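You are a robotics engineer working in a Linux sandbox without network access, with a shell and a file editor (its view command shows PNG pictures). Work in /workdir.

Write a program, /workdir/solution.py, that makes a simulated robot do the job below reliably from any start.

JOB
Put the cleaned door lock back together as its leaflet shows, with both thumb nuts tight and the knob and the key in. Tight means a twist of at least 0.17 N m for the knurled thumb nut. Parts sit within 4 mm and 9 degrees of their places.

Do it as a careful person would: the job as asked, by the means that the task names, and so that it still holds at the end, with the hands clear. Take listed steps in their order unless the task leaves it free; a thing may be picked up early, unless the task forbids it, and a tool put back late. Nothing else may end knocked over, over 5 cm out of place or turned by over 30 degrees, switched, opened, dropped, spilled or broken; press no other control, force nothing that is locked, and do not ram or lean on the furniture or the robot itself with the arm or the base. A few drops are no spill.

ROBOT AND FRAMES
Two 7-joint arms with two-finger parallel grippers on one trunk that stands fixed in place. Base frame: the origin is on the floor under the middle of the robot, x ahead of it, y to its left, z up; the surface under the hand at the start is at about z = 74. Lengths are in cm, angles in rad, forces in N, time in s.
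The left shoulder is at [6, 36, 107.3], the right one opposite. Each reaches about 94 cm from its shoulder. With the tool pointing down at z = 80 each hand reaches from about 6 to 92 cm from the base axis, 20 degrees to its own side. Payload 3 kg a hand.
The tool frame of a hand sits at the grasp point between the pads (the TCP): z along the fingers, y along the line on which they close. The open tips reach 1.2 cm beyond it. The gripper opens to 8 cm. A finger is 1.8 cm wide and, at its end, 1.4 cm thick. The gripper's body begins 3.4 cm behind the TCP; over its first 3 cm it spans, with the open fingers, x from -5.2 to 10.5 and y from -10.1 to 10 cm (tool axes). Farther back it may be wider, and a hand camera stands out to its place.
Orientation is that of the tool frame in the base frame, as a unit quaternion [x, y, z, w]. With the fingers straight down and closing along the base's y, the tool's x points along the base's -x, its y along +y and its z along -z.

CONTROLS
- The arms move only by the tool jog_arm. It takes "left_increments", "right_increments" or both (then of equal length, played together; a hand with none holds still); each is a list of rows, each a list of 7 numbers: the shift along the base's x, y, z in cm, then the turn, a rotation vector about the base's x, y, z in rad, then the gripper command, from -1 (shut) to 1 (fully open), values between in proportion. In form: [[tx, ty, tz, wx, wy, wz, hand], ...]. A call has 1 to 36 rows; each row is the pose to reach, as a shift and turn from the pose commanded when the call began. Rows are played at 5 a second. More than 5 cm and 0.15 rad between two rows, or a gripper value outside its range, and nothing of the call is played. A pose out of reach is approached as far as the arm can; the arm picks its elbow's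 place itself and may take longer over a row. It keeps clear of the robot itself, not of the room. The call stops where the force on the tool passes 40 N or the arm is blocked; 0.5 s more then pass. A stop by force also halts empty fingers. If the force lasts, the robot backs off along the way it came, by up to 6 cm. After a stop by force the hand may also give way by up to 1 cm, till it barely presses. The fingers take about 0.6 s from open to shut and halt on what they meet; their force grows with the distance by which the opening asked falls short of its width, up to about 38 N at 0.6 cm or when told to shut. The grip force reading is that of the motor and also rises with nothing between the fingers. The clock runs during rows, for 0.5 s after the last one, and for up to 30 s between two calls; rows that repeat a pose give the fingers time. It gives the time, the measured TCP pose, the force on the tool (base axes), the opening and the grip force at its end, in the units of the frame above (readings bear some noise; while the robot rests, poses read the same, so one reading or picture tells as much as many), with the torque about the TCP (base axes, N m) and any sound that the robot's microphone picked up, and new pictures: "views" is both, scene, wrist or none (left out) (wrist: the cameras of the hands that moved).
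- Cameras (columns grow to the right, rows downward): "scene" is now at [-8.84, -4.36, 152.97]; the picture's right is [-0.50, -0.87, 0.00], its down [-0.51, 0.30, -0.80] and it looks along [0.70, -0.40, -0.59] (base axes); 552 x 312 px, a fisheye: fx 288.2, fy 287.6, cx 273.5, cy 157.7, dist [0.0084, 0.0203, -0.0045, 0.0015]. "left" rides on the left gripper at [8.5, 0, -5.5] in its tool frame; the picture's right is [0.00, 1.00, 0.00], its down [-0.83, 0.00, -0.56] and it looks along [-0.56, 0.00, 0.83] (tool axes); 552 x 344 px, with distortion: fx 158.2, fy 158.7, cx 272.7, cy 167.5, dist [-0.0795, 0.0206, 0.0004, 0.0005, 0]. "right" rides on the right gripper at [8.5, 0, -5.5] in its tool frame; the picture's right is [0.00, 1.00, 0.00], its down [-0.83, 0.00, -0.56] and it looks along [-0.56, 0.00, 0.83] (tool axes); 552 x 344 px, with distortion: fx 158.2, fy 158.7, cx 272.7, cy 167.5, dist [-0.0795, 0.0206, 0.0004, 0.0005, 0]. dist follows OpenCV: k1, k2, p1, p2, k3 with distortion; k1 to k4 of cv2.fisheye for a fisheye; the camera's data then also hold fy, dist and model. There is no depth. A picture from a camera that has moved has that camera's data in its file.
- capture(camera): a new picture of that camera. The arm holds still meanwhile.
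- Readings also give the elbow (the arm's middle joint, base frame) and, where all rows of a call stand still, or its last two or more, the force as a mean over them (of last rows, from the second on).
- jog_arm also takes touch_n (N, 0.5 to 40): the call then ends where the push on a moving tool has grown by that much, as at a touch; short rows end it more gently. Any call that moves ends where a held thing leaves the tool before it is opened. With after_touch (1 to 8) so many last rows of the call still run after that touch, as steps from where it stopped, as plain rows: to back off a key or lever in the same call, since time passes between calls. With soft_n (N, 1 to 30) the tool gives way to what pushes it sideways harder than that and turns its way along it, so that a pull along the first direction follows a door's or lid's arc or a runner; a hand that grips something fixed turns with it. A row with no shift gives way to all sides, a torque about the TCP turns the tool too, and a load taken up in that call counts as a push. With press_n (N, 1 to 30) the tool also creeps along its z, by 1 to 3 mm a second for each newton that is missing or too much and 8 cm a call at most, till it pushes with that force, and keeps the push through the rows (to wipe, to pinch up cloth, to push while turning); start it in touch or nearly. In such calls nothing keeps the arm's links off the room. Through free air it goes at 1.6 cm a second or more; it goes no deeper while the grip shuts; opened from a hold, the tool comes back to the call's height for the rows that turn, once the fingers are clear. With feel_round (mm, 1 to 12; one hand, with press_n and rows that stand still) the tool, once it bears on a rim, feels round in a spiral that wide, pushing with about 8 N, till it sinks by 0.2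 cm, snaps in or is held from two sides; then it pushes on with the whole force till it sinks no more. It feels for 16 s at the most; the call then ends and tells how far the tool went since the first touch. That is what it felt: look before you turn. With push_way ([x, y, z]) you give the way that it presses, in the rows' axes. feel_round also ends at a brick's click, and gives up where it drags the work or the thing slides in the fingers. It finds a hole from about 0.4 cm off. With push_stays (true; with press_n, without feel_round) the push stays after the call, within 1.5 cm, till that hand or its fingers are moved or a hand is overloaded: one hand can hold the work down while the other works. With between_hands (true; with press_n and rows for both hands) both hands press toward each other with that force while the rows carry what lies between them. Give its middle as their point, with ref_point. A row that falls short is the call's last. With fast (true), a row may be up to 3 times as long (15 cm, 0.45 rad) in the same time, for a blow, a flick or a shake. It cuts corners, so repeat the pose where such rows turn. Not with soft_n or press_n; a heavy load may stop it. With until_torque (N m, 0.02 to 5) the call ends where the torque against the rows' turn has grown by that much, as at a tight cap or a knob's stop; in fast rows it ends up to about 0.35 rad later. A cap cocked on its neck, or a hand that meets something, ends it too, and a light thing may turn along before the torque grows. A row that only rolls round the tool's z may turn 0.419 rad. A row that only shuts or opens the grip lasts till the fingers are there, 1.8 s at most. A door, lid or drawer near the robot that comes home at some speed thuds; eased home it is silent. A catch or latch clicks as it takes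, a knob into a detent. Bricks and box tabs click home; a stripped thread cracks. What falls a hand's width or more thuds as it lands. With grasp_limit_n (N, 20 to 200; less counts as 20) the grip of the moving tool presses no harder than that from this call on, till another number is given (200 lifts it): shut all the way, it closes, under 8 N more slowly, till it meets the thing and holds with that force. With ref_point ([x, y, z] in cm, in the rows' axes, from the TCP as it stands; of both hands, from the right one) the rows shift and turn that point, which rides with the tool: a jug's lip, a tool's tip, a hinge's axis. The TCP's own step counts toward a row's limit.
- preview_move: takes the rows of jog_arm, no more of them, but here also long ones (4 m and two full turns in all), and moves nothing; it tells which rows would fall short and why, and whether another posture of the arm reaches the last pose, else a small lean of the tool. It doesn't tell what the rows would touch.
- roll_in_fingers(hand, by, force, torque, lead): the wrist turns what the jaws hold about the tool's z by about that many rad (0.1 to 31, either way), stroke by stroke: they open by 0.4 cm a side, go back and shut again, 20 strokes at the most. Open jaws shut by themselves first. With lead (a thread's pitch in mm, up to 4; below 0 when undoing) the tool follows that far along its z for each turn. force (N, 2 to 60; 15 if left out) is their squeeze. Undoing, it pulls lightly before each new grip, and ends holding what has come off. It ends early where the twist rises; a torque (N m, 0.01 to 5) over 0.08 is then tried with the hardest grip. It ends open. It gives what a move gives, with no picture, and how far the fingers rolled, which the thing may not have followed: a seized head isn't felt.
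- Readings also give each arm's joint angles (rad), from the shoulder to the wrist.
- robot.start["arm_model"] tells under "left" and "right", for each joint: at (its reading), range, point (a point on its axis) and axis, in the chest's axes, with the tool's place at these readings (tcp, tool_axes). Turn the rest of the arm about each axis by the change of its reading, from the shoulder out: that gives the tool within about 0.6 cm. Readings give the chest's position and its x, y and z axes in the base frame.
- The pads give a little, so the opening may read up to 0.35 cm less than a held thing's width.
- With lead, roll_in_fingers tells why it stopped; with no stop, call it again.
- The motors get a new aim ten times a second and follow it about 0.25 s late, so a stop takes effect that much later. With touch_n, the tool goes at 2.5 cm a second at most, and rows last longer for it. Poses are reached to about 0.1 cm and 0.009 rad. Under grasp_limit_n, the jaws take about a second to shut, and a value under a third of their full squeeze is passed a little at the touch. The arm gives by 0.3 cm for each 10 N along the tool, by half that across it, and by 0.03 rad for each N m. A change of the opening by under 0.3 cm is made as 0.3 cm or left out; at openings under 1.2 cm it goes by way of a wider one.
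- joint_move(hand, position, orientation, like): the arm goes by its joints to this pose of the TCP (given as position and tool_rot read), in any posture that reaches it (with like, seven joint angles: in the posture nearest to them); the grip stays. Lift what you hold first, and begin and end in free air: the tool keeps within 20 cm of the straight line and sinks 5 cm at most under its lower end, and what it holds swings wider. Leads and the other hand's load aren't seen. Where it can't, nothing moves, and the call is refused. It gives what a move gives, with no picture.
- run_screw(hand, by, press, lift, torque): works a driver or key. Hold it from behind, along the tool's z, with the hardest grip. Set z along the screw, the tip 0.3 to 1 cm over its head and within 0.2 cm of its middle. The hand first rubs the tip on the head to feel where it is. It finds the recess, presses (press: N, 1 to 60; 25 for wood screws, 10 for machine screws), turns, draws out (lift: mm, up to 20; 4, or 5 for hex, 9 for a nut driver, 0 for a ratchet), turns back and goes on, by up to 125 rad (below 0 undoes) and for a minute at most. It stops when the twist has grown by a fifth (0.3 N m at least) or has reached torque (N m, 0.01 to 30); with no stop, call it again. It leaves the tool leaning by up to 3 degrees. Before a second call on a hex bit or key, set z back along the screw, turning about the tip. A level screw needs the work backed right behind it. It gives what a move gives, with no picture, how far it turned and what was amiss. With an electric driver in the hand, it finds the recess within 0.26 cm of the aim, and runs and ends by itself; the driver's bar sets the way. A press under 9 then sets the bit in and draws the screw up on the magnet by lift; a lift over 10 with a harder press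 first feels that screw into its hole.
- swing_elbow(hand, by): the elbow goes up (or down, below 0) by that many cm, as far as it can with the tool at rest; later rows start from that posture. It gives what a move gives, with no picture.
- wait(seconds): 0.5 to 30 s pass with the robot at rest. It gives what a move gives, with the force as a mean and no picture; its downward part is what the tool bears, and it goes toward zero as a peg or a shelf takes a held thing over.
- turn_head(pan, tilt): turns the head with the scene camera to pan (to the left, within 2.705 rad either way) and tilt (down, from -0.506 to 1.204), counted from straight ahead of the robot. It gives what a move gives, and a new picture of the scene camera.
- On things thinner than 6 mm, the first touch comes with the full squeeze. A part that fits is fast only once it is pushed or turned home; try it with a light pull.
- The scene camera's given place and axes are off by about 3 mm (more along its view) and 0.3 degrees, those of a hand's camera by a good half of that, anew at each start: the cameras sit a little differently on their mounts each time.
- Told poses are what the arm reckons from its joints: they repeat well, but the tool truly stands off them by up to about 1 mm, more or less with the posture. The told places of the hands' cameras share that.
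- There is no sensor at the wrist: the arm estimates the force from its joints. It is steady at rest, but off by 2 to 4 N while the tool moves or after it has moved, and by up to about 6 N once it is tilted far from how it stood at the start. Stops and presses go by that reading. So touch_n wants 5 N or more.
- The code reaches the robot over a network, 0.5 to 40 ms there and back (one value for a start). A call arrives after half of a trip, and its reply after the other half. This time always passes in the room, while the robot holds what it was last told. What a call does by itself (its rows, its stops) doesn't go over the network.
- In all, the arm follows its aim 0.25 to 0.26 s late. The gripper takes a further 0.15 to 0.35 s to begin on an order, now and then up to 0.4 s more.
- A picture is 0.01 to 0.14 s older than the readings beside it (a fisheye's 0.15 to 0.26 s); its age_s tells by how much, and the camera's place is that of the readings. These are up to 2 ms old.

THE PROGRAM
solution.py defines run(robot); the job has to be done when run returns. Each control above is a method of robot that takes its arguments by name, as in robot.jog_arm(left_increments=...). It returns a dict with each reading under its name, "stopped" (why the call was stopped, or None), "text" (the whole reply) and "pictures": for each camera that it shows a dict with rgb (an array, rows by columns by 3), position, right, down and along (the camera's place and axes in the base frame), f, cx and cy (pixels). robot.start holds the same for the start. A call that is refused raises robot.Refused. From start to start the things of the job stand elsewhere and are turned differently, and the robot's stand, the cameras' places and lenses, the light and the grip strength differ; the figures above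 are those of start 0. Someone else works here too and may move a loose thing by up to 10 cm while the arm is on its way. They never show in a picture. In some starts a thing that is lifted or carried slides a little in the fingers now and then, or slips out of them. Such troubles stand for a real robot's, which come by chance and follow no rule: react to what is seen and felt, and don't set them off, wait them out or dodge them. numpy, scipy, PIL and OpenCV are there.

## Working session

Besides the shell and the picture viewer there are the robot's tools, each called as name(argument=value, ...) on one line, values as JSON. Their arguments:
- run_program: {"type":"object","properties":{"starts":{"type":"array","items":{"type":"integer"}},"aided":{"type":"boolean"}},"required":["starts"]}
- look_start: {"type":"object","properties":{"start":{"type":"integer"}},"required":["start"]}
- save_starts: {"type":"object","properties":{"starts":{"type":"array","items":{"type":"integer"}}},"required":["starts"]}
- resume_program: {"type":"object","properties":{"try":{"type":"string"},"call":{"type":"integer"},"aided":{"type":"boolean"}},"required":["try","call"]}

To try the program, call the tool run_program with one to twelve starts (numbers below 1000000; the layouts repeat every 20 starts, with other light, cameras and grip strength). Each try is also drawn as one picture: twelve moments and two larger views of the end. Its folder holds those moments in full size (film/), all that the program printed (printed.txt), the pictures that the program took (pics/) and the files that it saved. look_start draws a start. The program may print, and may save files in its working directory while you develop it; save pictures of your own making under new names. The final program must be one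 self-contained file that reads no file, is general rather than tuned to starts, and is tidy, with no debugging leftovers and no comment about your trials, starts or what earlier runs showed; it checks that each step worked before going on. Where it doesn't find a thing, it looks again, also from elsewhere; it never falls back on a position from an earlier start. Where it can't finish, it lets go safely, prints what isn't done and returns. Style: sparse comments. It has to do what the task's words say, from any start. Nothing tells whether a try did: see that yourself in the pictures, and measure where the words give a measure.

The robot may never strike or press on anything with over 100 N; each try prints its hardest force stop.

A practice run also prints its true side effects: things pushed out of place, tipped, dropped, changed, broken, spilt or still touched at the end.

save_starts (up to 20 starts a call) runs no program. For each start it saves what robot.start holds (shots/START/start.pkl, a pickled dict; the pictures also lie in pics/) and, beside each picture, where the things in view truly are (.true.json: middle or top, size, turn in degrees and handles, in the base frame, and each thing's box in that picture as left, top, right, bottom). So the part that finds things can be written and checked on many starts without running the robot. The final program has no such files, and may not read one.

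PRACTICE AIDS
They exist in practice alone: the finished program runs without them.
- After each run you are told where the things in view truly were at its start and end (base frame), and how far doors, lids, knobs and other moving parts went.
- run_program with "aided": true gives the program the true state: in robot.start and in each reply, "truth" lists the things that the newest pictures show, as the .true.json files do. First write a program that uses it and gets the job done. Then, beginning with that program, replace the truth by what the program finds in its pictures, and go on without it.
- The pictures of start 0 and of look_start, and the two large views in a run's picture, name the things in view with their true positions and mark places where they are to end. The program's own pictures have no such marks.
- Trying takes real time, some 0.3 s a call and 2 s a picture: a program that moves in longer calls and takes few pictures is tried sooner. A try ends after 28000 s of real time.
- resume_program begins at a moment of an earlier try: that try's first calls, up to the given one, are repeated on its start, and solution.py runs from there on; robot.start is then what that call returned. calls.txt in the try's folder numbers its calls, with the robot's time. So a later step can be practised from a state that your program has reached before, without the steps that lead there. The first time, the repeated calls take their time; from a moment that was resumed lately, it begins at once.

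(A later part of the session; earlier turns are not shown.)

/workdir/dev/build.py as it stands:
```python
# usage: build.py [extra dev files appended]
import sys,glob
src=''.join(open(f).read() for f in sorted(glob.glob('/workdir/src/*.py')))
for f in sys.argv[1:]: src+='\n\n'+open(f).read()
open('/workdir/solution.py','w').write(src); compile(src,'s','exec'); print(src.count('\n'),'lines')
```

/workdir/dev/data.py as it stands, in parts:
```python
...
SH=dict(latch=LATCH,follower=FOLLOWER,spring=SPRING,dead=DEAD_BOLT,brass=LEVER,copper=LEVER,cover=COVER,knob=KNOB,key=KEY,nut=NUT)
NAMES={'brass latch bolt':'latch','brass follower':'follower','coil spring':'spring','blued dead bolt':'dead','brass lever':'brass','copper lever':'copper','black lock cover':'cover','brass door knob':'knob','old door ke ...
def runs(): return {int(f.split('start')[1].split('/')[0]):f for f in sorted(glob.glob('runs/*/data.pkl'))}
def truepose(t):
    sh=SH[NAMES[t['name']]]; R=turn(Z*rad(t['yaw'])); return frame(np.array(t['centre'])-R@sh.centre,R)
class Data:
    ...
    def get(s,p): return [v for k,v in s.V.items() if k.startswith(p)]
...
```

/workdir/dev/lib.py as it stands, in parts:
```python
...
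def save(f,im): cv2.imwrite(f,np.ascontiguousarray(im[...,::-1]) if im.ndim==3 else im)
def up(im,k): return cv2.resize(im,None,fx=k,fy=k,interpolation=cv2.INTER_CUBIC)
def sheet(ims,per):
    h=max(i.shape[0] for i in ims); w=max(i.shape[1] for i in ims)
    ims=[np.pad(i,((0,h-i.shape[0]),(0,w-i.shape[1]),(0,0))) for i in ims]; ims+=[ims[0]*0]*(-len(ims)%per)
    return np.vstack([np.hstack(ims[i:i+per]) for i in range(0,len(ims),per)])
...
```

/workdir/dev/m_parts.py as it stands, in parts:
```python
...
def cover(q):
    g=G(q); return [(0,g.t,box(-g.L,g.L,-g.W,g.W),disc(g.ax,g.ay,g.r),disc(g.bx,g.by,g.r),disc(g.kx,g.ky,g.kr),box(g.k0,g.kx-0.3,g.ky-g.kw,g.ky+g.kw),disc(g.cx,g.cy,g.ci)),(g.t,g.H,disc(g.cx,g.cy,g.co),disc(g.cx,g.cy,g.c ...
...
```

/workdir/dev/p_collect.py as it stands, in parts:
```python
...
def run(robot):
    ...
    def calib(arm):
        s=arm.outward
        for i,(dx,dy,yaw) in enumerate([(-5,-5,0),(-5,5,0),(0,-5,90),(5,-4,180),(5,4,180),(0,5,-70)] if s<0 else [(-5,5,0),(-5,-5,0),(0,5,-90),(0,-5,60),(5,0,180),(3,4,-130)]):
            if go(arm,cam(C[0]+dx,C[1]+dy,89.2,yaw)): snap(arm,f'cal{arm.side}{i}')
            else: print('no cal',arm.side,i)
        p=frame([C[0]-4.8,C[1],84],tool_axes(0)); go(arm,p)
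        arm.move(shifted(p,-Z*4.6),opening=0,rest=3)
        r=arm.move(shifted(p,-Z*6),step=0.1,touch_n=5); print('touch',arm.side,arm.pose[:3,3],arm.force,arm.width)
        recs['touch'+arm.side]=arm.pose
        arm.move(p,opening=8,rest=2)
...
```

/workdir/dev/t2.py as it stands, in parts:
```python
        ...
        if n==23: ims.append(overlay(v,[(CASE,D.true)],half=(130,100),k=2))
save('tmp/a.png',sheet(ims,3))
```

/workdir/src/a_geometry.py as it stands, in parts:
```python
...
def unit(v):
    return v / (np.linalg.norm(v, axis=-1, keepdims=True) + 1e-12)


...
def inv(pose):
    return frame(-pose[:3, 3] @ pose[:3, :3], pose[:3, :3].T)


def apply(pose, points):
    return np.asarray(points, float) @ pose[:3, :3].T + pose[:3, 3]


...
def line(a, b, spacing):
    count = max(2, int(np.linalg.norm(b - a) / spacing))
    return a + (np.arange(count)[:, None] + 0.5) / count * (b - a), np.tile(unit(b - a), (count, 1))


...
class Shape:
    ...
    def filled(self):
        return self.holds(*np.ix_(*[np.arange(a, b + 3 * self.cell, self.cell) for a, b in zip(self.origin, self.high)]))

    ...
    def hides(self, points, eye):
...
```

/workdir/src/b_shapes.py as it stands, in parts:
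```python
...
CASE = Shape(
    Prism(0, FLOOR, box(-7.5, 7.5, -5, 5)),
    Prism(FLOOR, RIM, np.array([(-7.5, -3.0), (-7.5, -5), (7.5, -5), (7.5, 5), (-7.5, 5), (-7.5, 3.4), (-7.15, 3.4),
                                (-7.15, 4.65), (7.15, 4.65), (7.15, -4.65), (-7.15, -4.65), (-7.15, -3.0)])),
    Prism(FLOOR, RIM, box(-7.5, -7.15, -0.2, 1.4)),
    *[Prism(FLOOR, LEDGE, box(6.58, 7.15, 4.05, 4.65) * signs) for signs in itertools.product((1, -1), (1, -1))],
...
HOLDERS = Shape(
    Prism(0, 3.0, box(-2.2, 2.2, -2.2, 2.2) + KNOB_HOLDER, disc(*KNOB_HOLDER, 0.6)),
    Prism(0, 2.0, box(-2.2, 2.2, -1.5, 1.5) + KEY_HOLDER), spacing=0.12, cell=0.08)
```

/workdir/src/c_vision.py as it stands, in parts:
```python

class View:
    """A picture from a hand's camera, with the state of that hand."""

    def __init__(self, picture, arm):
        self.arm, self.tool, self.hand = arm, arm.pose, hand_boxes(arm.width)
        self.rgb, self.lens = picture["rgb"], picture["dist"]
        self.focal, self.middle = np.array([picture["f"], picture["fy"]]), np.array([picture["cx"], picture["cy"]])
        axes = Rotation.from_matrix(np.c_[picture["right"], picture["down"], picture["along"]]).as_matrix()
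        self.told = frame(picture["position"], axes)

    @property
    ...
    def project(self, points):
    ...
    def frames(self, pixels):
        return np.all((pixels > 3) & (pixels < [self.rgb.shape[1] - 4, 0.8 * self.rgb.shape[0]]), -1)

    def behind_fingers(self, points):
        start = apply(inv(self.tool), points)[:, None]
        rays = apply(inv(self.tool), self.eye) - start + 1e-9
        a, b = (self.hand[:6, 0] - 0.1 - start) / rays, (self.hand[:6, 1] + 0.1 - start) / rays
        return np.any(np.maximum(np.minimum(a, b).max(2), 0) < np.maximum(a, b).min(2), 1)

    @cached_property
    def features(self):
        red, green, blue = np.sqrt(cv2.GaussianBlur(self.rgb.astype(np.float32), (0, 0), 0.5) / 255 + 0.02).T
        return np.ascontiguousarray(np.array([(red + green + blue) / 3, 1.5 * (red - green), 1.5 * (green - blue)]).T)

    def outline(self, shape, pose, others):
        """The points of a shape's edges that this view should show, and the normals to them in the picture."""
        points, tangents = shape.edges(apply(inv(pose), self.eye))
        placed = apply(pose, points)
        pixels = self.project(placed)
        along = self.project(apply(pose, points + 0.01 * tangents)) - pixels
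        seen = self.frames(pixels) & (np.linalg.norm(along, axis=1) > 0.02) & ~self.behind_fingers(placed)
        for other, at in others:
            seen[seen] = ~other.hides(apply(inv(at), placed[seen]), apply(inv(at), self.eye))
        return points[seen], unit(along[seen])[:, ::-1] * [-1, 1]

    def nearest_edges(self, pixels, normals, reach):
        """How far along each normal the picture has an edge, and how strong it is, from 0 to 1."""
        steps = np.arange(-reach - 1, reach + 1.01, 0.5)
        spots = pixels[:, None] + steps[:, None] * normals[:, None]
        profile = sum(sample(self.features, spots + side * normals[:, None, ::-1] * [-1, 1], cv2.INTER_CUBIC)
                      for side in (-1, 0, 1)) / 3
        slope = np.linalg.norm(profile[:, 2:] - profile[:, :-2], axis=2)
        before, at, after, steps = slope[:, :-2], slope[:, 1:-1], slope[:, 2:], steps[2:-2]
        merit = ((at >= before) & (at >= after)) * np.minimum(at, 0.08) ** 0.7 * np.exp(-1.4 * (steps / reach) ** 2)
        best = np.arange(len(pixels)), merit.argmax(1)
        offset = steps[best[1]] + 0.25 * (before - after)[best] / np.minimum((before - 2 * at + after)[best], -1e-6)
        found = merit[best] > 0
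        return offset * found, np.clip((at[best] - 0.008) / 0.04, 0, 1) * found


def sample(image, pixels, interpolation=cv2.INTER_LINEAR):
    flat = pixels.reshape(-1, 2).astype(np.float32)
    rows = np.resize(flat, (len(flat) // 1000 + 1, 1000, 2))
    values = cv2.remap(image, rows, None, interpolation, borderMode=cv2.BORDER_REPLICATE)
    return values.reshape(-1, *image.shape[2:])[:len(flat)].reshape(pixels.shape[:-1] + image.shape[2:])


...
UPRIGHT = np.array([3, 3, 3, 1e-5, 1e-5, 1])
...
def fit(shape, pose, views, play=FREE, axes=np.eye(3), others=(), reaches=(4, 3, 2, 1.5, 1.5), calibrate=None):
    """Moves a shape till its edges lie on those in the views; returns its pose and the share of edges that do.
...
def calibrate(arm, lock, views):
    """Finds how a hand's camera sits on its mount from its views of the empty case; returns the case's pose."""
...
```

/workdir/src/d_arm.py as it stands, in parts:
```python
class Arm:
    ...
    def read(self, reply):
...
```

```bash
cd /workdir && cat > dev/t_col.py <<'E'
from data import *
S={}
rng=np.random.default_rng(0)
for n in sorted(runs()):
    D=Data(n); P={}
    for k,(t,vs) in D.close.items():
        name=NAMES[t['name']]
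        if t['tilt']>3: continue
        P[k]=(name,fit(SH[name],truepose(t),vs,play=UPRIGHT)[0],vs)
    for t in D.things:
        if t['name']=='copper lever': P['c']=('copper',truepose(t),[])
    for key,v in D.V.items():
        if 'left' in key or key=='over': continue
        log=np.log(cv2.GaussianBlur(v.rgb.astype(np.float32),(0,0),0.7)+8); f=np.dstack([log[...,0]-log[...,1],log[...,1]-log[...,2],log[...,1]])
        g=apply(D.lock,np.c_[rng.uniform([-26,-19],[26,13],(3000,2)),np.zeros(3000)]); px=v.project(g); ok=v.frames(px)&~v.behind_fingers(g)
        w=sample(f,px[ok]); ref=np.median(w,0)
        for _ in range(3): near=np.abs(w-ref)[:,:2].max(1)<.12; ref=np.median(w[near],0)
        S.setdefault('ref',[]).append(ref[None])
        free=np.ones(len(g),bool)
        for sh,q in [(SH[a],b) for a,b,_ in P.values()]+[(CASE,D.lock),(HOLDERS,D.lock)]:
            for d in ([0,0,0],[.4,0,0],[-.4,0,0],[0,.4,0],[0,-.4,0]): free&=~sh.hides(apply(inv(q),g+d),apply(inv(q),v.eye))
        S.setdefault('wood',[]).append((sample(f,px[ok&free])-ref)[:60])
        g=apply(D.lock,np.c_[rng.uniform([-26,-22],[26,-20.5],(40,2)),np.full(40,-.9)]); g=np.vstack([g,apply(D.lock,np.c_[rng.uniform([-26,14.7],[26,15.5],(40,2)),np.full(40,-.9)])]); px=v.project(g); ok=v.frames(px)&~v.behind_fingers(g)
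        S.setdefault('table',[]).append(sample(f,px[ok])-ref)
        for name,q,vs in list(P.values())+[('holder',D.lock,[])]:
            if v not in vs and not key.startswith('survey'): continue
            sh=SH.get(name,HOLDERS); pts=apply(q,sh.skin); pts=pts[~v.behind_fingers(pts)]; px=v.project(pts); px=px[v.frames(px)]
            m=np.zeros((344,552),np.uint8); m[tuple(np.int32(np.round(px)).T[::-1])]=1; m=cv2.erode(cv2.morphologyEx(m,cv2.MORPH_CLOSE,np.ones((3,3))),np.ones((3,3)))
            if name in('key',): continue
            x=f[m>0]-ref; S.setdefault(name,[]).append(x[rng.permutation(len(x))[:150]])
S={k:np.vstack(x) for k,x in S.items()}
print('ref',np.percentile(S['ref'],[0,50,100],axis=0))
ims=[]
for k,x in S.items():
    if k=='ref': continue
    h=np.histogram2d(x[:,1],x[:,0],bins=(260,160),range=((-1.2,1.4),(-.6,1.0)))[0][::-1]
    im=cv2.applyColorMap(np.uint8(255*np.log1p(h)/np.log1p(h.max())),cv2.COLORMAP_TURBO)[...,::-1]; im=cv2.resize(im,None,fx=1.6,fy=1.6,interpolation=0).copy()
    for u in np.arange(-.4,1,.2): cv2.line(im,(int((u+.6)*160),0),(int((u+.6)*160),416),(255,255,255) if abs(u)<.01 else (90,90,90),1)
    for u in np.arange(-1,1.4,.2): cv2.line(im,(0,int((1.4-u)*160)),(256,int((1.4-u)*160)),(255,255,255) if abs(u)<.01 else (90,90,90),1)
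    cv2.putText(im,k+' L %.1f %.1f %.1f'%tuple(np.percentile(x[:,2],[5,50,95])),(3,405),0,.5,(255,255,255)); ims.append(im)
save('tmp/a.png',sheet(ims,6))
E
time python dev/t_col.py
```

```text
ref [[ 0.014 -0.003  3.422]
 [ 0.149  0.298  4.935]
 [ 0.178  0.353  5.136]]
real	0m34.620s
user	0m32.638s
sys	0m0.327s
```

View /workdir/tmp/a.png

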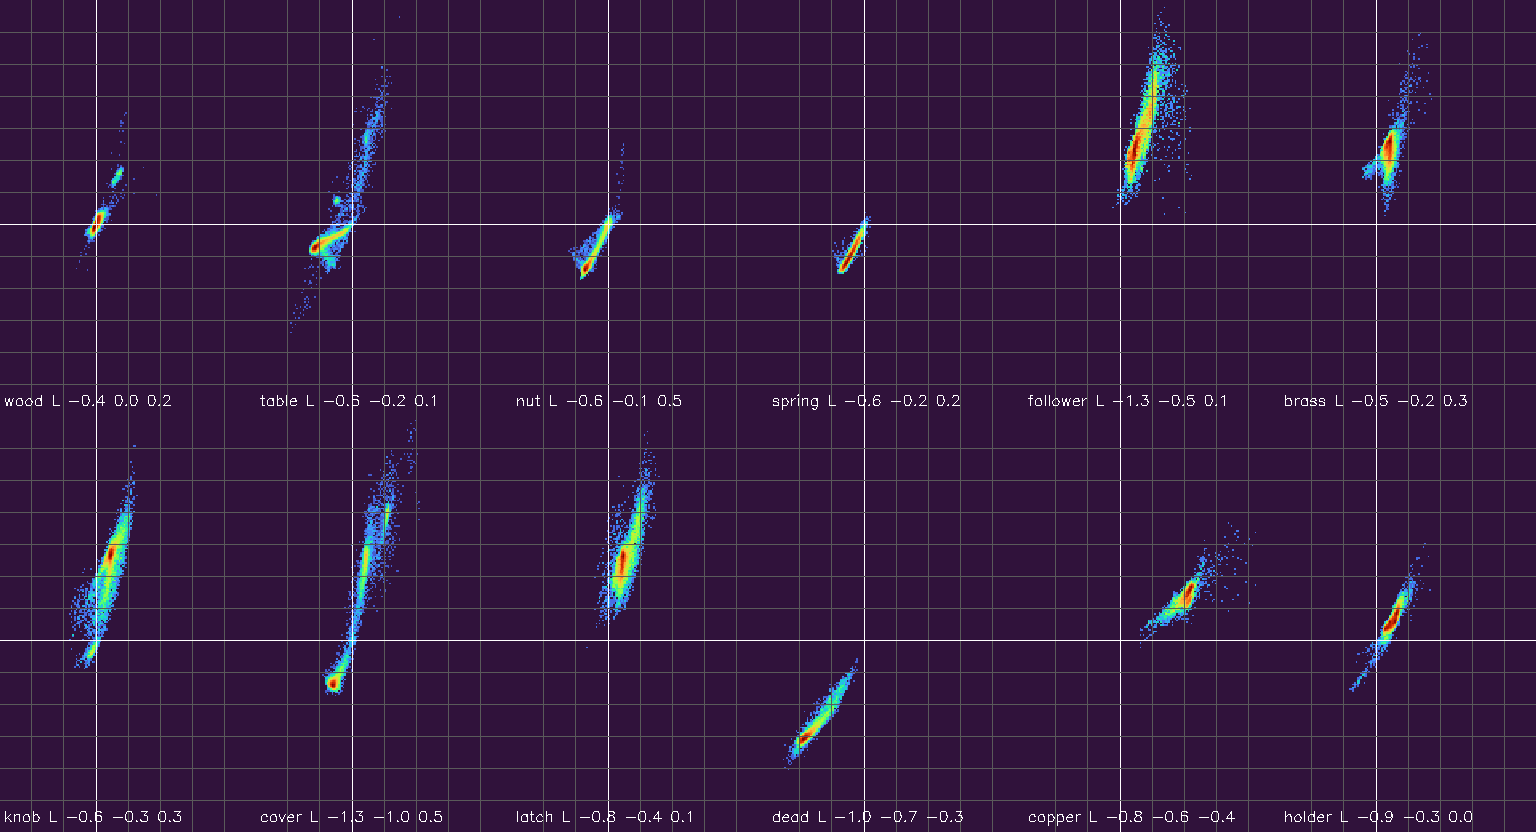

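```bash
cd /workdir && sed -i "s/; print('touch',arm.side,arm.pose\[:3,3\],arm.force,arm.width)//" dev/p_collect.py && python dev/build.py dev/p_collect.py
```

```text
591 lines
```

run_program(starts=[31,32,33,34,36,37,38,39], aided=true)

```text
start 31: the program ran to its end; ended at 137 s after 124 calls; force stops 0; side effects: none; picture: runs/009_start31/film.png
truly, at the start (base frame, cm): brass latch bolt middle [42.7, 8.9, 75.7], turned 124.0 degrees; brass follower middle [54.8, -19.5, 75.7], turned 4.0 degrees; coil spring middle [56.0, -11.6, 75.5], turned 72.0 degrees; blued dead bolt middle [32.4, 9.4, 75.7], turned -84.0 degrees; brass lever middle [42.0, -21.5, 76.1], turned -90.0 degrees; copper lever middle [36.0, -21.5, 76.1], turned -90.0 degrees; black lock cover middle [54.5, 11.5, 76.6], turned -90.0 degrees; brass door knob middle [27.8, -12.1, 77.2], turned -85.0 degrees; old door key middle [51.2, -29.1, 78.3], turned -90.0 degrees; knurled thumb nut middle [30.5, -6.3, 75.5], turned 123.0 degrees; knurled thumb nut middle [62.2, -19.4, 75.1], turned 101.0 degrees; teal t-shirt middle [59.3, 36.3, 77.9], its own corners (two of the hem, then the upper outer ends) [[62.0, 32.1, 74.5], [58.3, 36.1, 74.5], [62.1, 47.8, 74.5], [62.9, 39.3, 74.5]], the middle of its top edge [61.4, 39.5, 80.2], 16% lying open; white wash basket middle [58.5, 37.5, 77.7], turned -90.0 degrees; folded grey t-shirt middle [55.6, -46.3, 77.1], turned -89.0 degrees; folded grey t-shirt middle [55.4, -47.1, 75.0], turned -91.0 degrees; black lock case middle [48.0, -6.5, 76.4], turned -90.0 degrees
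truly, at the end (base frame, cm): brass latch bolt middle [42.7, 8.9, 75.7], turned 124.0 degrees; brass follower middle [54.8, -19.5, 75.7], turned 4.0 degrees; coil spring middle [56.0, -11.6, 75.5], turned 72.0 degrees; blued dead bolt middle [32.4, 9.4, 75.7], turned -84.0 degrees; brass lever middle [42.0, -21.5, 76.1], turned -90.0 degrees; copper lever middle [36.0, -21.5, 76.1], turned -90.0 degrees; black lock cover middle [54.5, 11.5, 76.6], turned -90.0 degrees; brass door knob middle [27.8, -12.1, 77.2], turned -85.0 degrees; old door key middle [51.3, -29.1, 78.3], turned -90.0 degrees; knurled thumb nut middle [30.5, -6.3, 75.5], turned 123.0 degrees; knurled thumb nut middle [62.2, -19.4, 75.1], turned 101.0 degrees; black lock case middle [48.0, -6.5, 76.4], turned -90.0 degrees; pale plywood board middle [45.0, -6.5, 75.9], turned -90.0 degrees; scrap tray middle [34.9, -43.3, 75.1], turned -90.0 degrees; folded grey t-shirt middle [55.6, -46.3, 77.1], turned -89.0 degrees; folded grey t-shirt middle [55.4, -47.1, 75.0], turned -91.0 degrees

start 32: the program ran to its end; ended at 140 s after 124 calls; force stops 0; side effects: none; picture: runs/009_start32/film.png
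truly, at the start (base frame, cm): brass latch bolt middle [34.2, -8.0, 75.7], turned -170.0 degrees; brass follower middle [56.6, -1.0, 75.7], turned -71.0 degrees; coil spring middle [36.4, 3.4, 75.5], turned 103.0 degrees; blued dead bolt middle [31.5, 9.3, 75.7], turned 169.0 degrees; brass lever middle [42.0, -21.5, 76.1], turned -90.0 degrees; copper lever middle [36.0, -21.5, 76.1], turned -90.0 degrees; black lock cover middle [54.5, 11.5, 76.6], turned -90.0 degrees; brass door knob middle [51.2, -21.3, 78.4], turned -90.0 degrees; old door key middle [51.2, -29.1, 78.3], turned -90.0 degrees; knurled thumb nut middle [56.4, -24.9, 75.5], turned -87.0 degrees; knurled thumb nut middle [30.4, -31.2, 75.5], turned 161.0 degrees; folded grey t-shirt middle [55.6, -46.3, 77.1], turned -89.0 degrees; black lock case middle [48.0, -6.5, 76.4], turned -90.0 degrees; pale plywood board middle [45.0, -6.5, 75.9], turned -90.0 degrees; folded grey t-shirt middle [55.4, -47.1, 75.0], turned -91.0 degrees; scrap tray middle [34.9, -43.3, 75.1], turned -90.0 degrees
truly, at the end (base frame, cm): brass latch bolt middle [34.2, -8.0, 75.7], turned -170.0 degrees; brass follower middle [56.6, -1.0, 75.7], turned -71.0 degrees; coil spring middle [36.4, 3.4, 75.5], turned 103.0 degrees; blued dead bolt middle [31.5, 9.3, 75.7], turned 169.0 degrees; brass lever middle [42.0, -21.5, 76.1], turned -90.0 degrees; copper lever middle [36.0, -21.5, 76.1], turned -90.0 degrees; black lock cover middle [54.5, 11.5, 76.6], turned -90.0 degrees; brass door knob middle [51.2, -21.3, 78.4], turned -90.0 degrees; old door key middle [51.2, -29.1, 78.3], turned -90.0 degrees; knurled thumb nut middle [56.4, -24.9, 75.5], turned -87.0 degrees; knurled thumb nut middle [30.4, -31.2, 75.5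], turned 161.0 degrees; black lock case middle [48.0, -6.5, 76.4], turned -90.0 degrees; pale plywood board middle [45.0, -6.5, 75.9], turned -90.0 degrees; scrap tray middle [34.9, -43.3, 75.1], turned -90.0 degrees; door lock leaflet middle [75.9, -3.0, 87.3], turned -86.0 degrees; folded grey t-shirt middle [55.6, -46.3, 77.1], turned -89.0 degrees

start 33: the program ran to its end; ended at 134 s after 122 calls; force stops 0; side effects: none; picture: runs/009_start33/film.png
truly, at the start (base frame, cm): brass latch bolt middle [42.6, 10.6, 75.7], turned 73.0 degrees; brass follower middle [39.3, -11.2, 75.7], turned 45.0 degrees; coil spring middle [51.7, 20.9, 74.6], turned 7.0 degrees; blued dead bolt middle [34.5, 9.2, 75.7], turned -90.0 degrees; brass lever middle [42.0, -21.5, 76.1], turned -90.0 degrees; copper lever middle [36.0, -21.5, 76.1], turned -90.0 degrees; black lock cover middle [54.5, 11.5, 76.6], turned -90.0 degrees; brass door knob middle [60.4, -18.0, 78.1], turned -169.0 degrees; old door key middle [51.3, -29.1, 78.3], turned -90.0 degrees; knurled thumb nut middle [33.9, -0.3, 75.5], turned -58.0 degrees; knurled thumb nut middle [29.7, -22.6, 75.5], turned -171.0 degrees; teal t-shirt middle [59.3, 36.3, 77.9], its own corners (two of the hem, then the upper outer ends) [[62.0, 32.1, 74.5], [58.3, 36.1, 74.5], [62.1, 47.8, 74.5], [62.9, 39.3, 74.5]], the middle of its top edge [61.4, 39.5, 80.2], 16% lying open; folded grey t-shirt middle [55.6, -46.3, 77.1], turned -89.0 degrees; white wash basket middle [58.5, 37.5, 77.7], turned -90.0 degrees; folded grey t-shirt middle [55.4, -47.1, 75.0], turned -91.0 degrees; black lock case middle [48.0, -6.5, 76.4], turned -90.0 degrees
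truly, at the end (base frame, cm): brass latch bolt middle [42.6, 10.6, 75.7], turned 73.0 degrees; brass follower middle [39.3, -11.2, 75.7], turned 46.0 degrees; blued dead bolt middle [34.5, 9.2, 75.7], turned -90.0 degrees; brass lever middle [42.0, -21.5, 76.1], turned -90.0 degrees; copper lever middle [36.0, -21.5, 76.1], turned -90.0 degrees; black lock cover middle [54.5, 11.5, 76.6], turned -90.0 degrees; brass door knob middle [60.4, -18.0, 78.1], turned -169.0 degrees; old door key middle [51.3, -29.1, 78.3], turned -90.0 degrees; knurled thumb nut middle [33.9, -0.3, 75.5], turned -58.0 degrees; knurled thumb nut middle [29.7, -22.6, 75.5], turned -171.0 degrees; black lock case middle [48.0, -6.5, 76.4], turned -90.0 degrees; pale plywood board middle [45.0, -6.5, 75.9], turned -90.0 degrees; scrap tray middle [34.9, -43.3, 75.1], turned -90.0 degrees; folded grey t-shirt middle [55.6, -46.3, 77.1], turned -89.0 degrees; folded grey t-shirt middle [55.4, -47.1, 75.0], turned -91.0 degrees; door lock leaflet middle [79.3, 0.3, 87.3], turned -92.0 degrees
no posture [64.22669973 19.88739629 92.        ]

start 34: the program ran to its end; ended at 146 s after 124 calls; force stops 0; side effects: none; picture: runs/009_start34/film.png
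truly, at the start (base frame, cm): brass latch bolt middle [43.5, 10.9, 75.7], turned -90.0 degrees; brass follower middle [42.6, -31.1, 75.7], turned 15.0 degrees; coil spring middle [56.3, -17.1, 75.5], turned 92.0 degrees; blued dead bolt middle [33.2, 14.6, 75.7], turned -116.0 degrees; brass lever middle [42.0, -21.5, 76.1], turned -90.0 degrees; copper lever middle [36.0, -21.5, 76.1], turned -90.0 degrees; black lock cover middle [54.5, 11.5, 76.6], turned -90.0 degrees; brass door knob middle [38.5, -2.2, 78.1], turned -146.0 degrees; old door key middle [51.3, -29.1, 78.3], turned -90.0 degrees; knurled thumb nut middle [27.8, -17.2, 75.0], turned -23.0 degrees; knurled thumb nut middle [39.5, -14.7, 75.5], turned 37.0 degrees; folded grey t-shirt middle [55.6, -46.3, 77.1], turned -89.0 degrees; folded grey t-shirt middle [55.4, -47.1, 75.0], turned -91.0 degrees; black lock case middle [48.0, -6.5, 76.4], turned -90.0 degrees; scrap tray middle [34.9, -43.3, 75.1], turned -90.0 degrees; pale plywood board middle [45.0, -6.5, 75.9], turned -90.0 degrees
truly, at the end (base frame, cm): brass latch bolt middle [43.5, 10.9, 75.7], turned -90.0 degrees; brass follower middle [42.6, -31.1, 75.7], turned 15.0 degrees; coil spring middle [56.3, -17.1, 75.5], turned 92.0 degrees; blued dead bolt middle [33.2, 14.6, 75.7], turned -116.0 degrees; brass lever middle [42.0, -21.5, 76.1], turned -90.0 degrees; copper lever middle [36.0, -21.5, 76.1], turned -90.0 degrees; black lock cover middle [54.5, 11.5, 76.6], turned -90.0 degrees; brass door knob middle [38.5, -2.2, 78.1], turned -146.0 degrees; old door key middle [51.3, -29.1, 78.3], turned -90.0 degrees; knurled thumb nut middle [27.8, -17.2, 75.0], turned -23.0 degrees; knurled thumb nut middle [39.5, -14.7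, 75.5], turned 37.0 degrees; black lock case middle [48.0, -6.5, 76.4], turned -90.0 degrees; pale plywood board middle [45.0, -6.5, 75.9], turned -90.0 degrees; scrap tray middle [34.9, -43.3, 75.1], turned -90.0 degrees; folded grey t-shirt middle [55.6, -46.3, 77.1], turned -89.0 degrees; folded grey t-shirt middle [55.4, -47.1, 75.0], turned -91.0 degrees

start 36: the program ran to its end; ended at 136 s after 124 calls; force stops 0; side effects: none; picture: runs/009_start36/film.png
truly, at the start (base frame, cm): brass latch bolt middle [39.9, 12.5, 75.7], turned 95.0 degrees; coil spring middle [62.3, -5.7, 74.6], turned -90.0 degrees; blued dead bolt middle [31.8, -2.5, 75.7], turned 11.0 degrees; brass lever middle [42.0, -21.5, 76.1], turned -90.0 degrees; copper lever middle [36.0, -21.5, 76.1], turned -90.0 degrees; black lock cover middle [54.5, 11.5, 76.6], turned -90.0 degrees; brass door knob middle [58.7, -24.6, 78.1], turned 82.0 degrees; old door key middle [51.2, -29.1, 78.3], turned -90.0 degrees; knurled thumb nut middle [29.4, -26.5, 75.5], turned 72.0 degrees; knurled thumb nut middle [27.5, -11.0, 74.9], turned -48.0 degrees; door lock leaflet middle [76.8, -0.7, 87.3], turned -85.0 degrees; folded grey t-shirt middle [55.6, -46.3, 77.1], turned -89.0 degrees; folded grey t-shirt middle [55.4, -47.1, 75.0], turned -91.0 degrees; teal t-shirt middle [59.3, 36.3, 77.9], its own corners (two of the hem, then the upper outer ends) [[62.0, 32.1, 74.5], [58.3, 36.1, 74.5], [62.1, 47.7, 74.5], [62.9, 39.3, 74.5]], the middle of its top edge [61.4, 39.5, 80.2], 16% lying open; white wash basket middle [58.5, 37.5, 77.7], turned -90.0 degrees; scrap tray middle [34.9, -43.3, 75.1], turned -90.0 degrees
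truly, at the end (base frame, cm): brass latch bolt middle [39.9, 12.5, 75.7], turned 95.0 degrees; brass follower middle [27.7, 6.1, 75.2], turned -97.0 degrees; coil spring middle [62.3, -5.7, 74.6], turned -90.0 degrees; blued dead bolt middle [31.8, -2.5, 75.7], turned 11.0 degrees; brass lever middle [42.0, -21.5, 76.1], turned -90.0 degrees; copper lever middle [36.0, -21.5, 76.1], turned -90.0 degrees; black lock cover middle [54.5, 11.5, 76.6], turned -90.0 degrees; brass door knob middle [58.7, -24.6, 78.1], turned 82.0 degrees; old door key middle [51.2, -29.1, 78.3], turned -90.0 degrees; knurled thumb nut middle [29.4, -26.5, 75.5], turned 72.0 degrees; knurled thumb nut middle [27.5, -11.0, 74.9], turned -48.0 degrees; black lock case middle [48.0, -6.5, 76.4], turned -90.0 degrees; pale plywood board middle [45.0, -6.5, 75.9], turned -90.0 degrees; scrap tray middle [34.9, -43.3, 75.1], turned -90.0 degrees; folded grey t-shirt middle [55.6, -46.3, 77.1], turned -89.0 degrees; door lock leaflet middle [76.8, -0.7, 87.3], turned -85.0 degrees

start 37: the program ran to its end; ended at 137 s after 124 calls; force stops 0; side effects: none; picture: runs/009_start37/film.png
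truly, at the start (base frame, cm): brass latch bolt middle [36.3, 12.4, 75.7], turned -149.0 degrees; brass follower middle [28.8, -9.2, 75.7], turned -167.0 degrees; coil spring middle [59.3, -14.1, 75.5], turned 71.0 degrees; blued dead bolt middle [34.2, -1.0, 75.7], turned 12.0 degrees; brass lever middle [42.0, -21.5, 76.1], turned -90.0 degrees; copper lever middle [36.0, -21.5, 76.1], turned -90.0 degrees; black lock cover middle [54.5, 11.5, 76.6], turned -90.0 degrees; brass door knob middle [57.0, -24.7, 78.1], turned 116.0 degrees; old door key middle [51.2, -29.1, 78.3], turned -90.0 degrees; knurled thumb nut middle [35.4, -14.3, 75.5], turned -18.0 degrees; knurled thumb nut middle [27.3, 4.4, 75.2], turned 88.0 degrees; folded grey t-shirt middle [55.6, -46.3, 77.1], turned -89.0 degrees; teal t-shirt middle [59.3, 36.3, 77.9], its own corners (two of the hem, then the upper outer ends) [[62.0, 32.1, 74.5], [58.3, 36.1, 74.5], [62.1, 47.7, 74.5], [62.9, 39.3, 74.5]], the middle of its top edge [61.4, 39.5, 80.2], 16% lying open; scrap tray middle [34.9, -43.3, 75.1], turned -90.0 degrees; folded grey t-shirt middle [55.4, -47.1, 75.0], turned -91.0 degrees; white wash basket middle [58.5, 37.5, 77.7], turned -90.0 degrees
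truly, at the end (base frame, cm): brass latch bolt middle [36.3, 12.4, 75.7], turned -149.0 degrees; brass follower middle [28.8, -9.2, 75.7], turned -167.0 degrees; coil spring middle [59.3, -14.1, 75.5], turned 71.0 degrees; blued dead bolt middle [34.2, -1.0, 75.7], turned 12.0 degrees; brass lever middle [42.0, -21.5, 76.1], turned -90.0 degrees; copper lever middle [36.0, -21.5, 76.1], turned -90.0 degrees; black lock cover middle [54.5, 11.5, 76.6], turned -90.0 degrees; brass door knob middle [57.0, -24.7, 78.1], turned 116.0 degrees; old door key middle [51.2, -29.1, 78.3], turned -90.0 degrees; knurled thumb nut middle [35.4, -14.3, 75.5], turned -18.0 degrees; knurled thumb nut middle [27.3, 4.4, 75.2], turned 88.0 degrees; black lock case middle [48.0, -6.5, 76.4], turned -90.0 degrees; pale plywood board middle [45.0, -6.5, 75.9], turned -90.0 degrees; scrap tray middle [34.9, -43.3, 75.1], turned -90.0 degrees; folded grey t-shirt middle [55.6, -46.3, 77.1], turned -89.0 degrees; folded grey t-shirt middle [55.4, -47.1, 75.0], turned -91.0 degrees

start 38: the program ran to its end; ended at 140 s after 124 calls; force stops 0; side effects: none; picture: runs/009_start38/film.png
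truly, at the start (base frame, cm): brass latch bolt middle [32.4, 12.9, 75.7], turned 8.0 degrees; brass follower middle [59.5, -24.9, 75.7], turned -179.0 degrees; coil spring middle [26.6, -9.6, 74.6], turned 50.0 degrees; blued dead bolt middle [34.2, 21.0, 75.4], turned -168.0 degrees; brass lever middle [42.0, -21.5, 76.1], turned -90.0 degrees; copper lever middle [36.0, -21.5, 76.1], turned -90.0 degrees; black lock cover middle [54.5, 11.5, 76.6], turned -90.0 degrees; brass door knob middle [58.7, -19.5, 78.1], turned -1.0 degrees; old door key middle [51.2, -29.1, 78.3], turned -90.0 degrees; knurled thumb nut middle [37.8, -31.3, 75.5], turned 70.0 degrees; knurled thumb nut middle [30.0, -16.9, 75.5], turned 82.0 degrees; folded grey t-shirt middle [55.6, -46.3, 77.1], turned -89.0 degrees; scrap tray middle [34.9, -43.3, 75.1], turned -90.0 degrees; black lock case middle [48.0, -6.5, 76.4], turned -90.0 degrees; folded grey t-shirt middle [55.4, -47.1, 75.0], turned -91.0 degrees; pale plywood board middle [45.0, -6.5, 75.9], turned -90.0 degrees
truly, at the end (base frame, cm): brass latch bolt middle [32.4, 12.9, 75.7], turned 8.0 degrees; brass follower middle [59.5, -24.9, 75.7], turned -179.0 degrees; coil spring middle [26.6, -9.6, 74.6], turned 50.0 degrees; blued dead bolt middle [34.2, 21.0, 75.4], turned -168.0 degrees; brass lever middle [42.0, -21.5, 76.1], turned -90.0 degrees; copper lever middle [36.0, -21.5, 76.1], turned -90.0 degrees; black lock cover middle [54.5, 11.5, 76.6], turned -90.0 degrees; brass door knob middle [58.7, -19.5, 78.1], turned -1.0 degrees; old door key middle [51.2, -29.1, 78.3], turned -90.0 degrees; knurled thumb nut middle [37.8, -31.3, 75.5], turned 70.0 degrees; knurled thumb nut middle [30.0, -16.9, 75.5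], turned 82.0 degrees; black lock case middle [48.0, -6.5, 76.4], turned -90.0 degrees; pale plywood board middle [45.0, -6.5, 75.9], turned -90.0 degrees; scrap tray middle [34.9, -43.3, 75.1], turned -90.0 degrees; folded grey t-shirt middle [55.6, -46.3, 77.1], turned -89.0 degrees; folded grey t-shirt middle [55.4, -47.1, 75.0], turned -91.0 degrees

start 39: the program ran to its end; ended at 151 s after 127 calls; force stops 0; side effects: none; picture: runs/009_start39/film.png
truly, at the start (base frame, cm): brass latch bolt middle [43.5, 10.9, 75.7], turned -90.0 degrees; brass follower middle [35.6, 7.5, 75.7], turned -123.0 degrees; coil spring middle [47.5, -31.9, 75.5], turned 13.0 degrees; blued dead bolt middle [57.5, -10.1, 75.7], turned 90.0 degrees; brass lever middle [42.0, -21.5, 76.1], turned -90.0 degrees; copper lever middle [36.0, -21.5, 76.1], turned -90.0 degrees; black lock cover middle [54.5, 11.5, 76.6], turned -90.0 degrees; brass door knob middle [55.9, -24.7, 78.1], turned 63.0 degrees; old door key middle [51.2, -29.1, 78.3], turned -90.0 degrees; knurled thumb nut middle [29.2, -30.6, 75.5], turned -45.0 degrees; knurled thumb nut middle [62.3, -17.8, 75.0], turned 127.0 degrees; black lock case middle [48.0, -6.5, 76.4], turned -90.0 degrees; pale plywood board middle [45.0, -6.5, 75.9], turned -90.0 degrees; folded grey t-shirt middle [55.6, -46.3, 77.1], turned -89.0 degrees; scrap tray middle [34.9, -43.3, 75.1], turned -90.0 degrees; folded grey t-shirt middle [55.4, -47.1, 75.0], turned -91.0 degrees
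truly, at the end (base frame, cm): brass latch bolt middle [43.5, 10.9, 75.7], turned -90.0 degrees; brass follower middle [35.6, 7.5, 75.7], turned -123.0 degrees; coil spring middle [47.5, -31.9, 75.5], turned 13.0 degrees; blued dead bolt middle [57.5, -10.1, 75.7], turned 90.0 degrees; brass lever middle [42.0, -21.5, 76.1], turned -90.0 degrees; copper lever middle [36.0, -21.5, 76.1], turned -90.0 degrees; black lock cover middle [54.5, 11.5, 76.6], turned -90.0 degrees; brass door knob middle [55.9, -24.7, 78.1], turned 63.0 degrees; old door key middle [51.2, -29.1, 78.3], turned -90.0 degrees; knurled thumb nut middle [29.2, -30.6, 75.5], turned -45.0 degrees; knurled thumb nut middle [62.3, -17.8, 75.0], turned 127.0 degrees; black lock case middle [48.0, -6.5, 76.4], turned -90.0 degrees; pale plywood board middle [45.0, -6.5, 75.9], turned -90.0 degrees; scrap tray middle [34.9, -43.3, 75.1], turned -90.0 degrees; folded grey t-shirt middle [55.6, -46.3, 77.1], turned -89.0 degrees; folded grey t-shirt middle [55.4, -47.1, 75.0], turned -91.0 degrees
```

```bash
cd /workdir && python - <<'E'
s=open('src/c_vision.py').read()
s=s.replace('''    def outline(self, shape''','''    @cached_property
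    def unblocked(self):
        mask = np.ones(self.rgb.shape[:2], np.float32)
        for low, high in self.hand[:6]:
            corners = self.project(apply(self.tool, list(itertools.product(*zip(low - 0.15, high + 0.15)))))
            cv2.fillConvexPoly(mask, cv2.convexHull(np.int32(corners)), 0)
        mask[int(0.8 * len(mask)):] = mask[:2] = mask[:, :2] = mask[:, -2:] = 0
        return mask

    @cached_property
    def colours(self):
        """How much each pixel looks like each of MATERIALS, judged against the wood; last, whether it counts."""
        red, green, blue = np.log(cv2.GaussianBlur(self.rgb.astype(np.float32), (0, 0), 0.7) + 8).transpose(2, 0, 1)
        tones, wood = np.dstack([red - green, green - blue, green]), np.array([0.15, 0.3, 4.9])
        for width in (0.14, 0.08):
            alike = np.all(np.abs(tones - wood) < [0.7 * width, width, 1.2], 2) & (self.unblocked > 0)
            wood = np.median(tones[alike], 0) if alike.sum() > 500 else wood
        warm, yellow, light = (tones - np.float32(wood)).transpose(2, 0, 1)
        grey, blued = ramp(0.54 * warm - 0.84 * yellow, 0.05, 0.12), ramp(-yellow, 0.36, 0.46)
        brass = np.minimum(ramp(yellow, 0.12, 0.28), ramp(yellow - 2 * warm, -0.05, 0.15))
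        maps = dict(brass=brass, copper=ramp(warm - 0.4 * yellow, 0.14, 0.24), blue=blued,
                    steel=grey * (1 - blued) * ramp(light, -1.0, -0.6), black=grey * (1 - blued) * ramp(-light, 0.2, 0.6))
        return np.dstack([maps[name] for name in MATERIALS] + [np.ones_like(grey)]) * self.unblocked[..., None]

    def outline(self, shape''')
s=s.replace('''

class View:''','''

MATERIALS = ("brass", "copper", "blue", "steel", "black")


def ramp(value, low, high):
    return np.clip((value - low) / (high - low), 0, 1)


class View:''',1)
open('src/c_vision.py','w').write(s)
s=open('src/a_geometry.py').read()
s=s.replace('''    @cached_property
    def creases(self):
        found = [piece''','''    @cached_property
    def normals(self):
        cells = np.rint((self.skin - self.origin) / self.cell).astype(int)
        around = np.array(list(itertools.product((-2, 0, 2), repeat=3)))
        return unit(-1.0 * self.filled[tuple((cells[:, None] + around).transpose(2, 0, 1))] @ around)

    @cached_property
    def creases(self):
        found = [piece''')
open('src/a_geometry.py','w').write(s)
E
cat > src/c_w_search.py <<'E'


class Hull:
    """How much each cell of a block of space shows one material in all the views."""

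    def __init__(self, views, material, low, high, cell):
        self.low, self.cell = low, cell
        self.grid = np.stack(np.meshgrid(*[np.arange(a, b, cell) for a, b in zip(low, high)], indexing="ij"), -1)
        shown, counted = sum(sample(view.colours[..., [MATERIALS.index(material), -1]], view.project(self.grid))
                             for view in views).transpose(3, 0, 1, 2)
        self.values = (shown / np.maximum(counted, min(len(views), 2))) ** 2

    def at(self, points):
        cells = np.moveaxis((points - self.low) / self.cell, -1, 0)
        return ndimage.map_coordinates(self.values, cells, order=1)
E
cat > dev/t3.py <<'E'
from data import *
ims=[]
for n in map(int,sys.argv[1:]):
    D=Data(n); vs=D.get('survey')+D.get('over'); t=time.time()
    c=D.lock[:3,3]; H={m:Hull(vs,m,c+[-27,-34,-.8],c+[22,34,3],.25).values.max(2)[::-1,::-1] for m in MATERIALS}; print(n,time.time()-t)
    col=dict(brass=(255,200,0),copper=(255,60,0),blue=(0,60,255),steel=(255,255,255),black=(0,110,0))
    ims.append(up(np.uint8(np.clip(sum(H[m][...,None]*np.array(col[m]) for m in H),0,255)),1.9))
save('tmp/a.png',sheet(ims,3))
E
python dev/t3.py 21 24 25 26 28 33 36 37 39
```

```text
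21 1.95493745803833
24 1.879511833190918
25 1.8283684253692627
26 1.8925681114196777
28 1.9148592948913574
33 2.2258214950561523
36 1.927344560623169
37 1.862090826034546
39 2.0438830852508545
```

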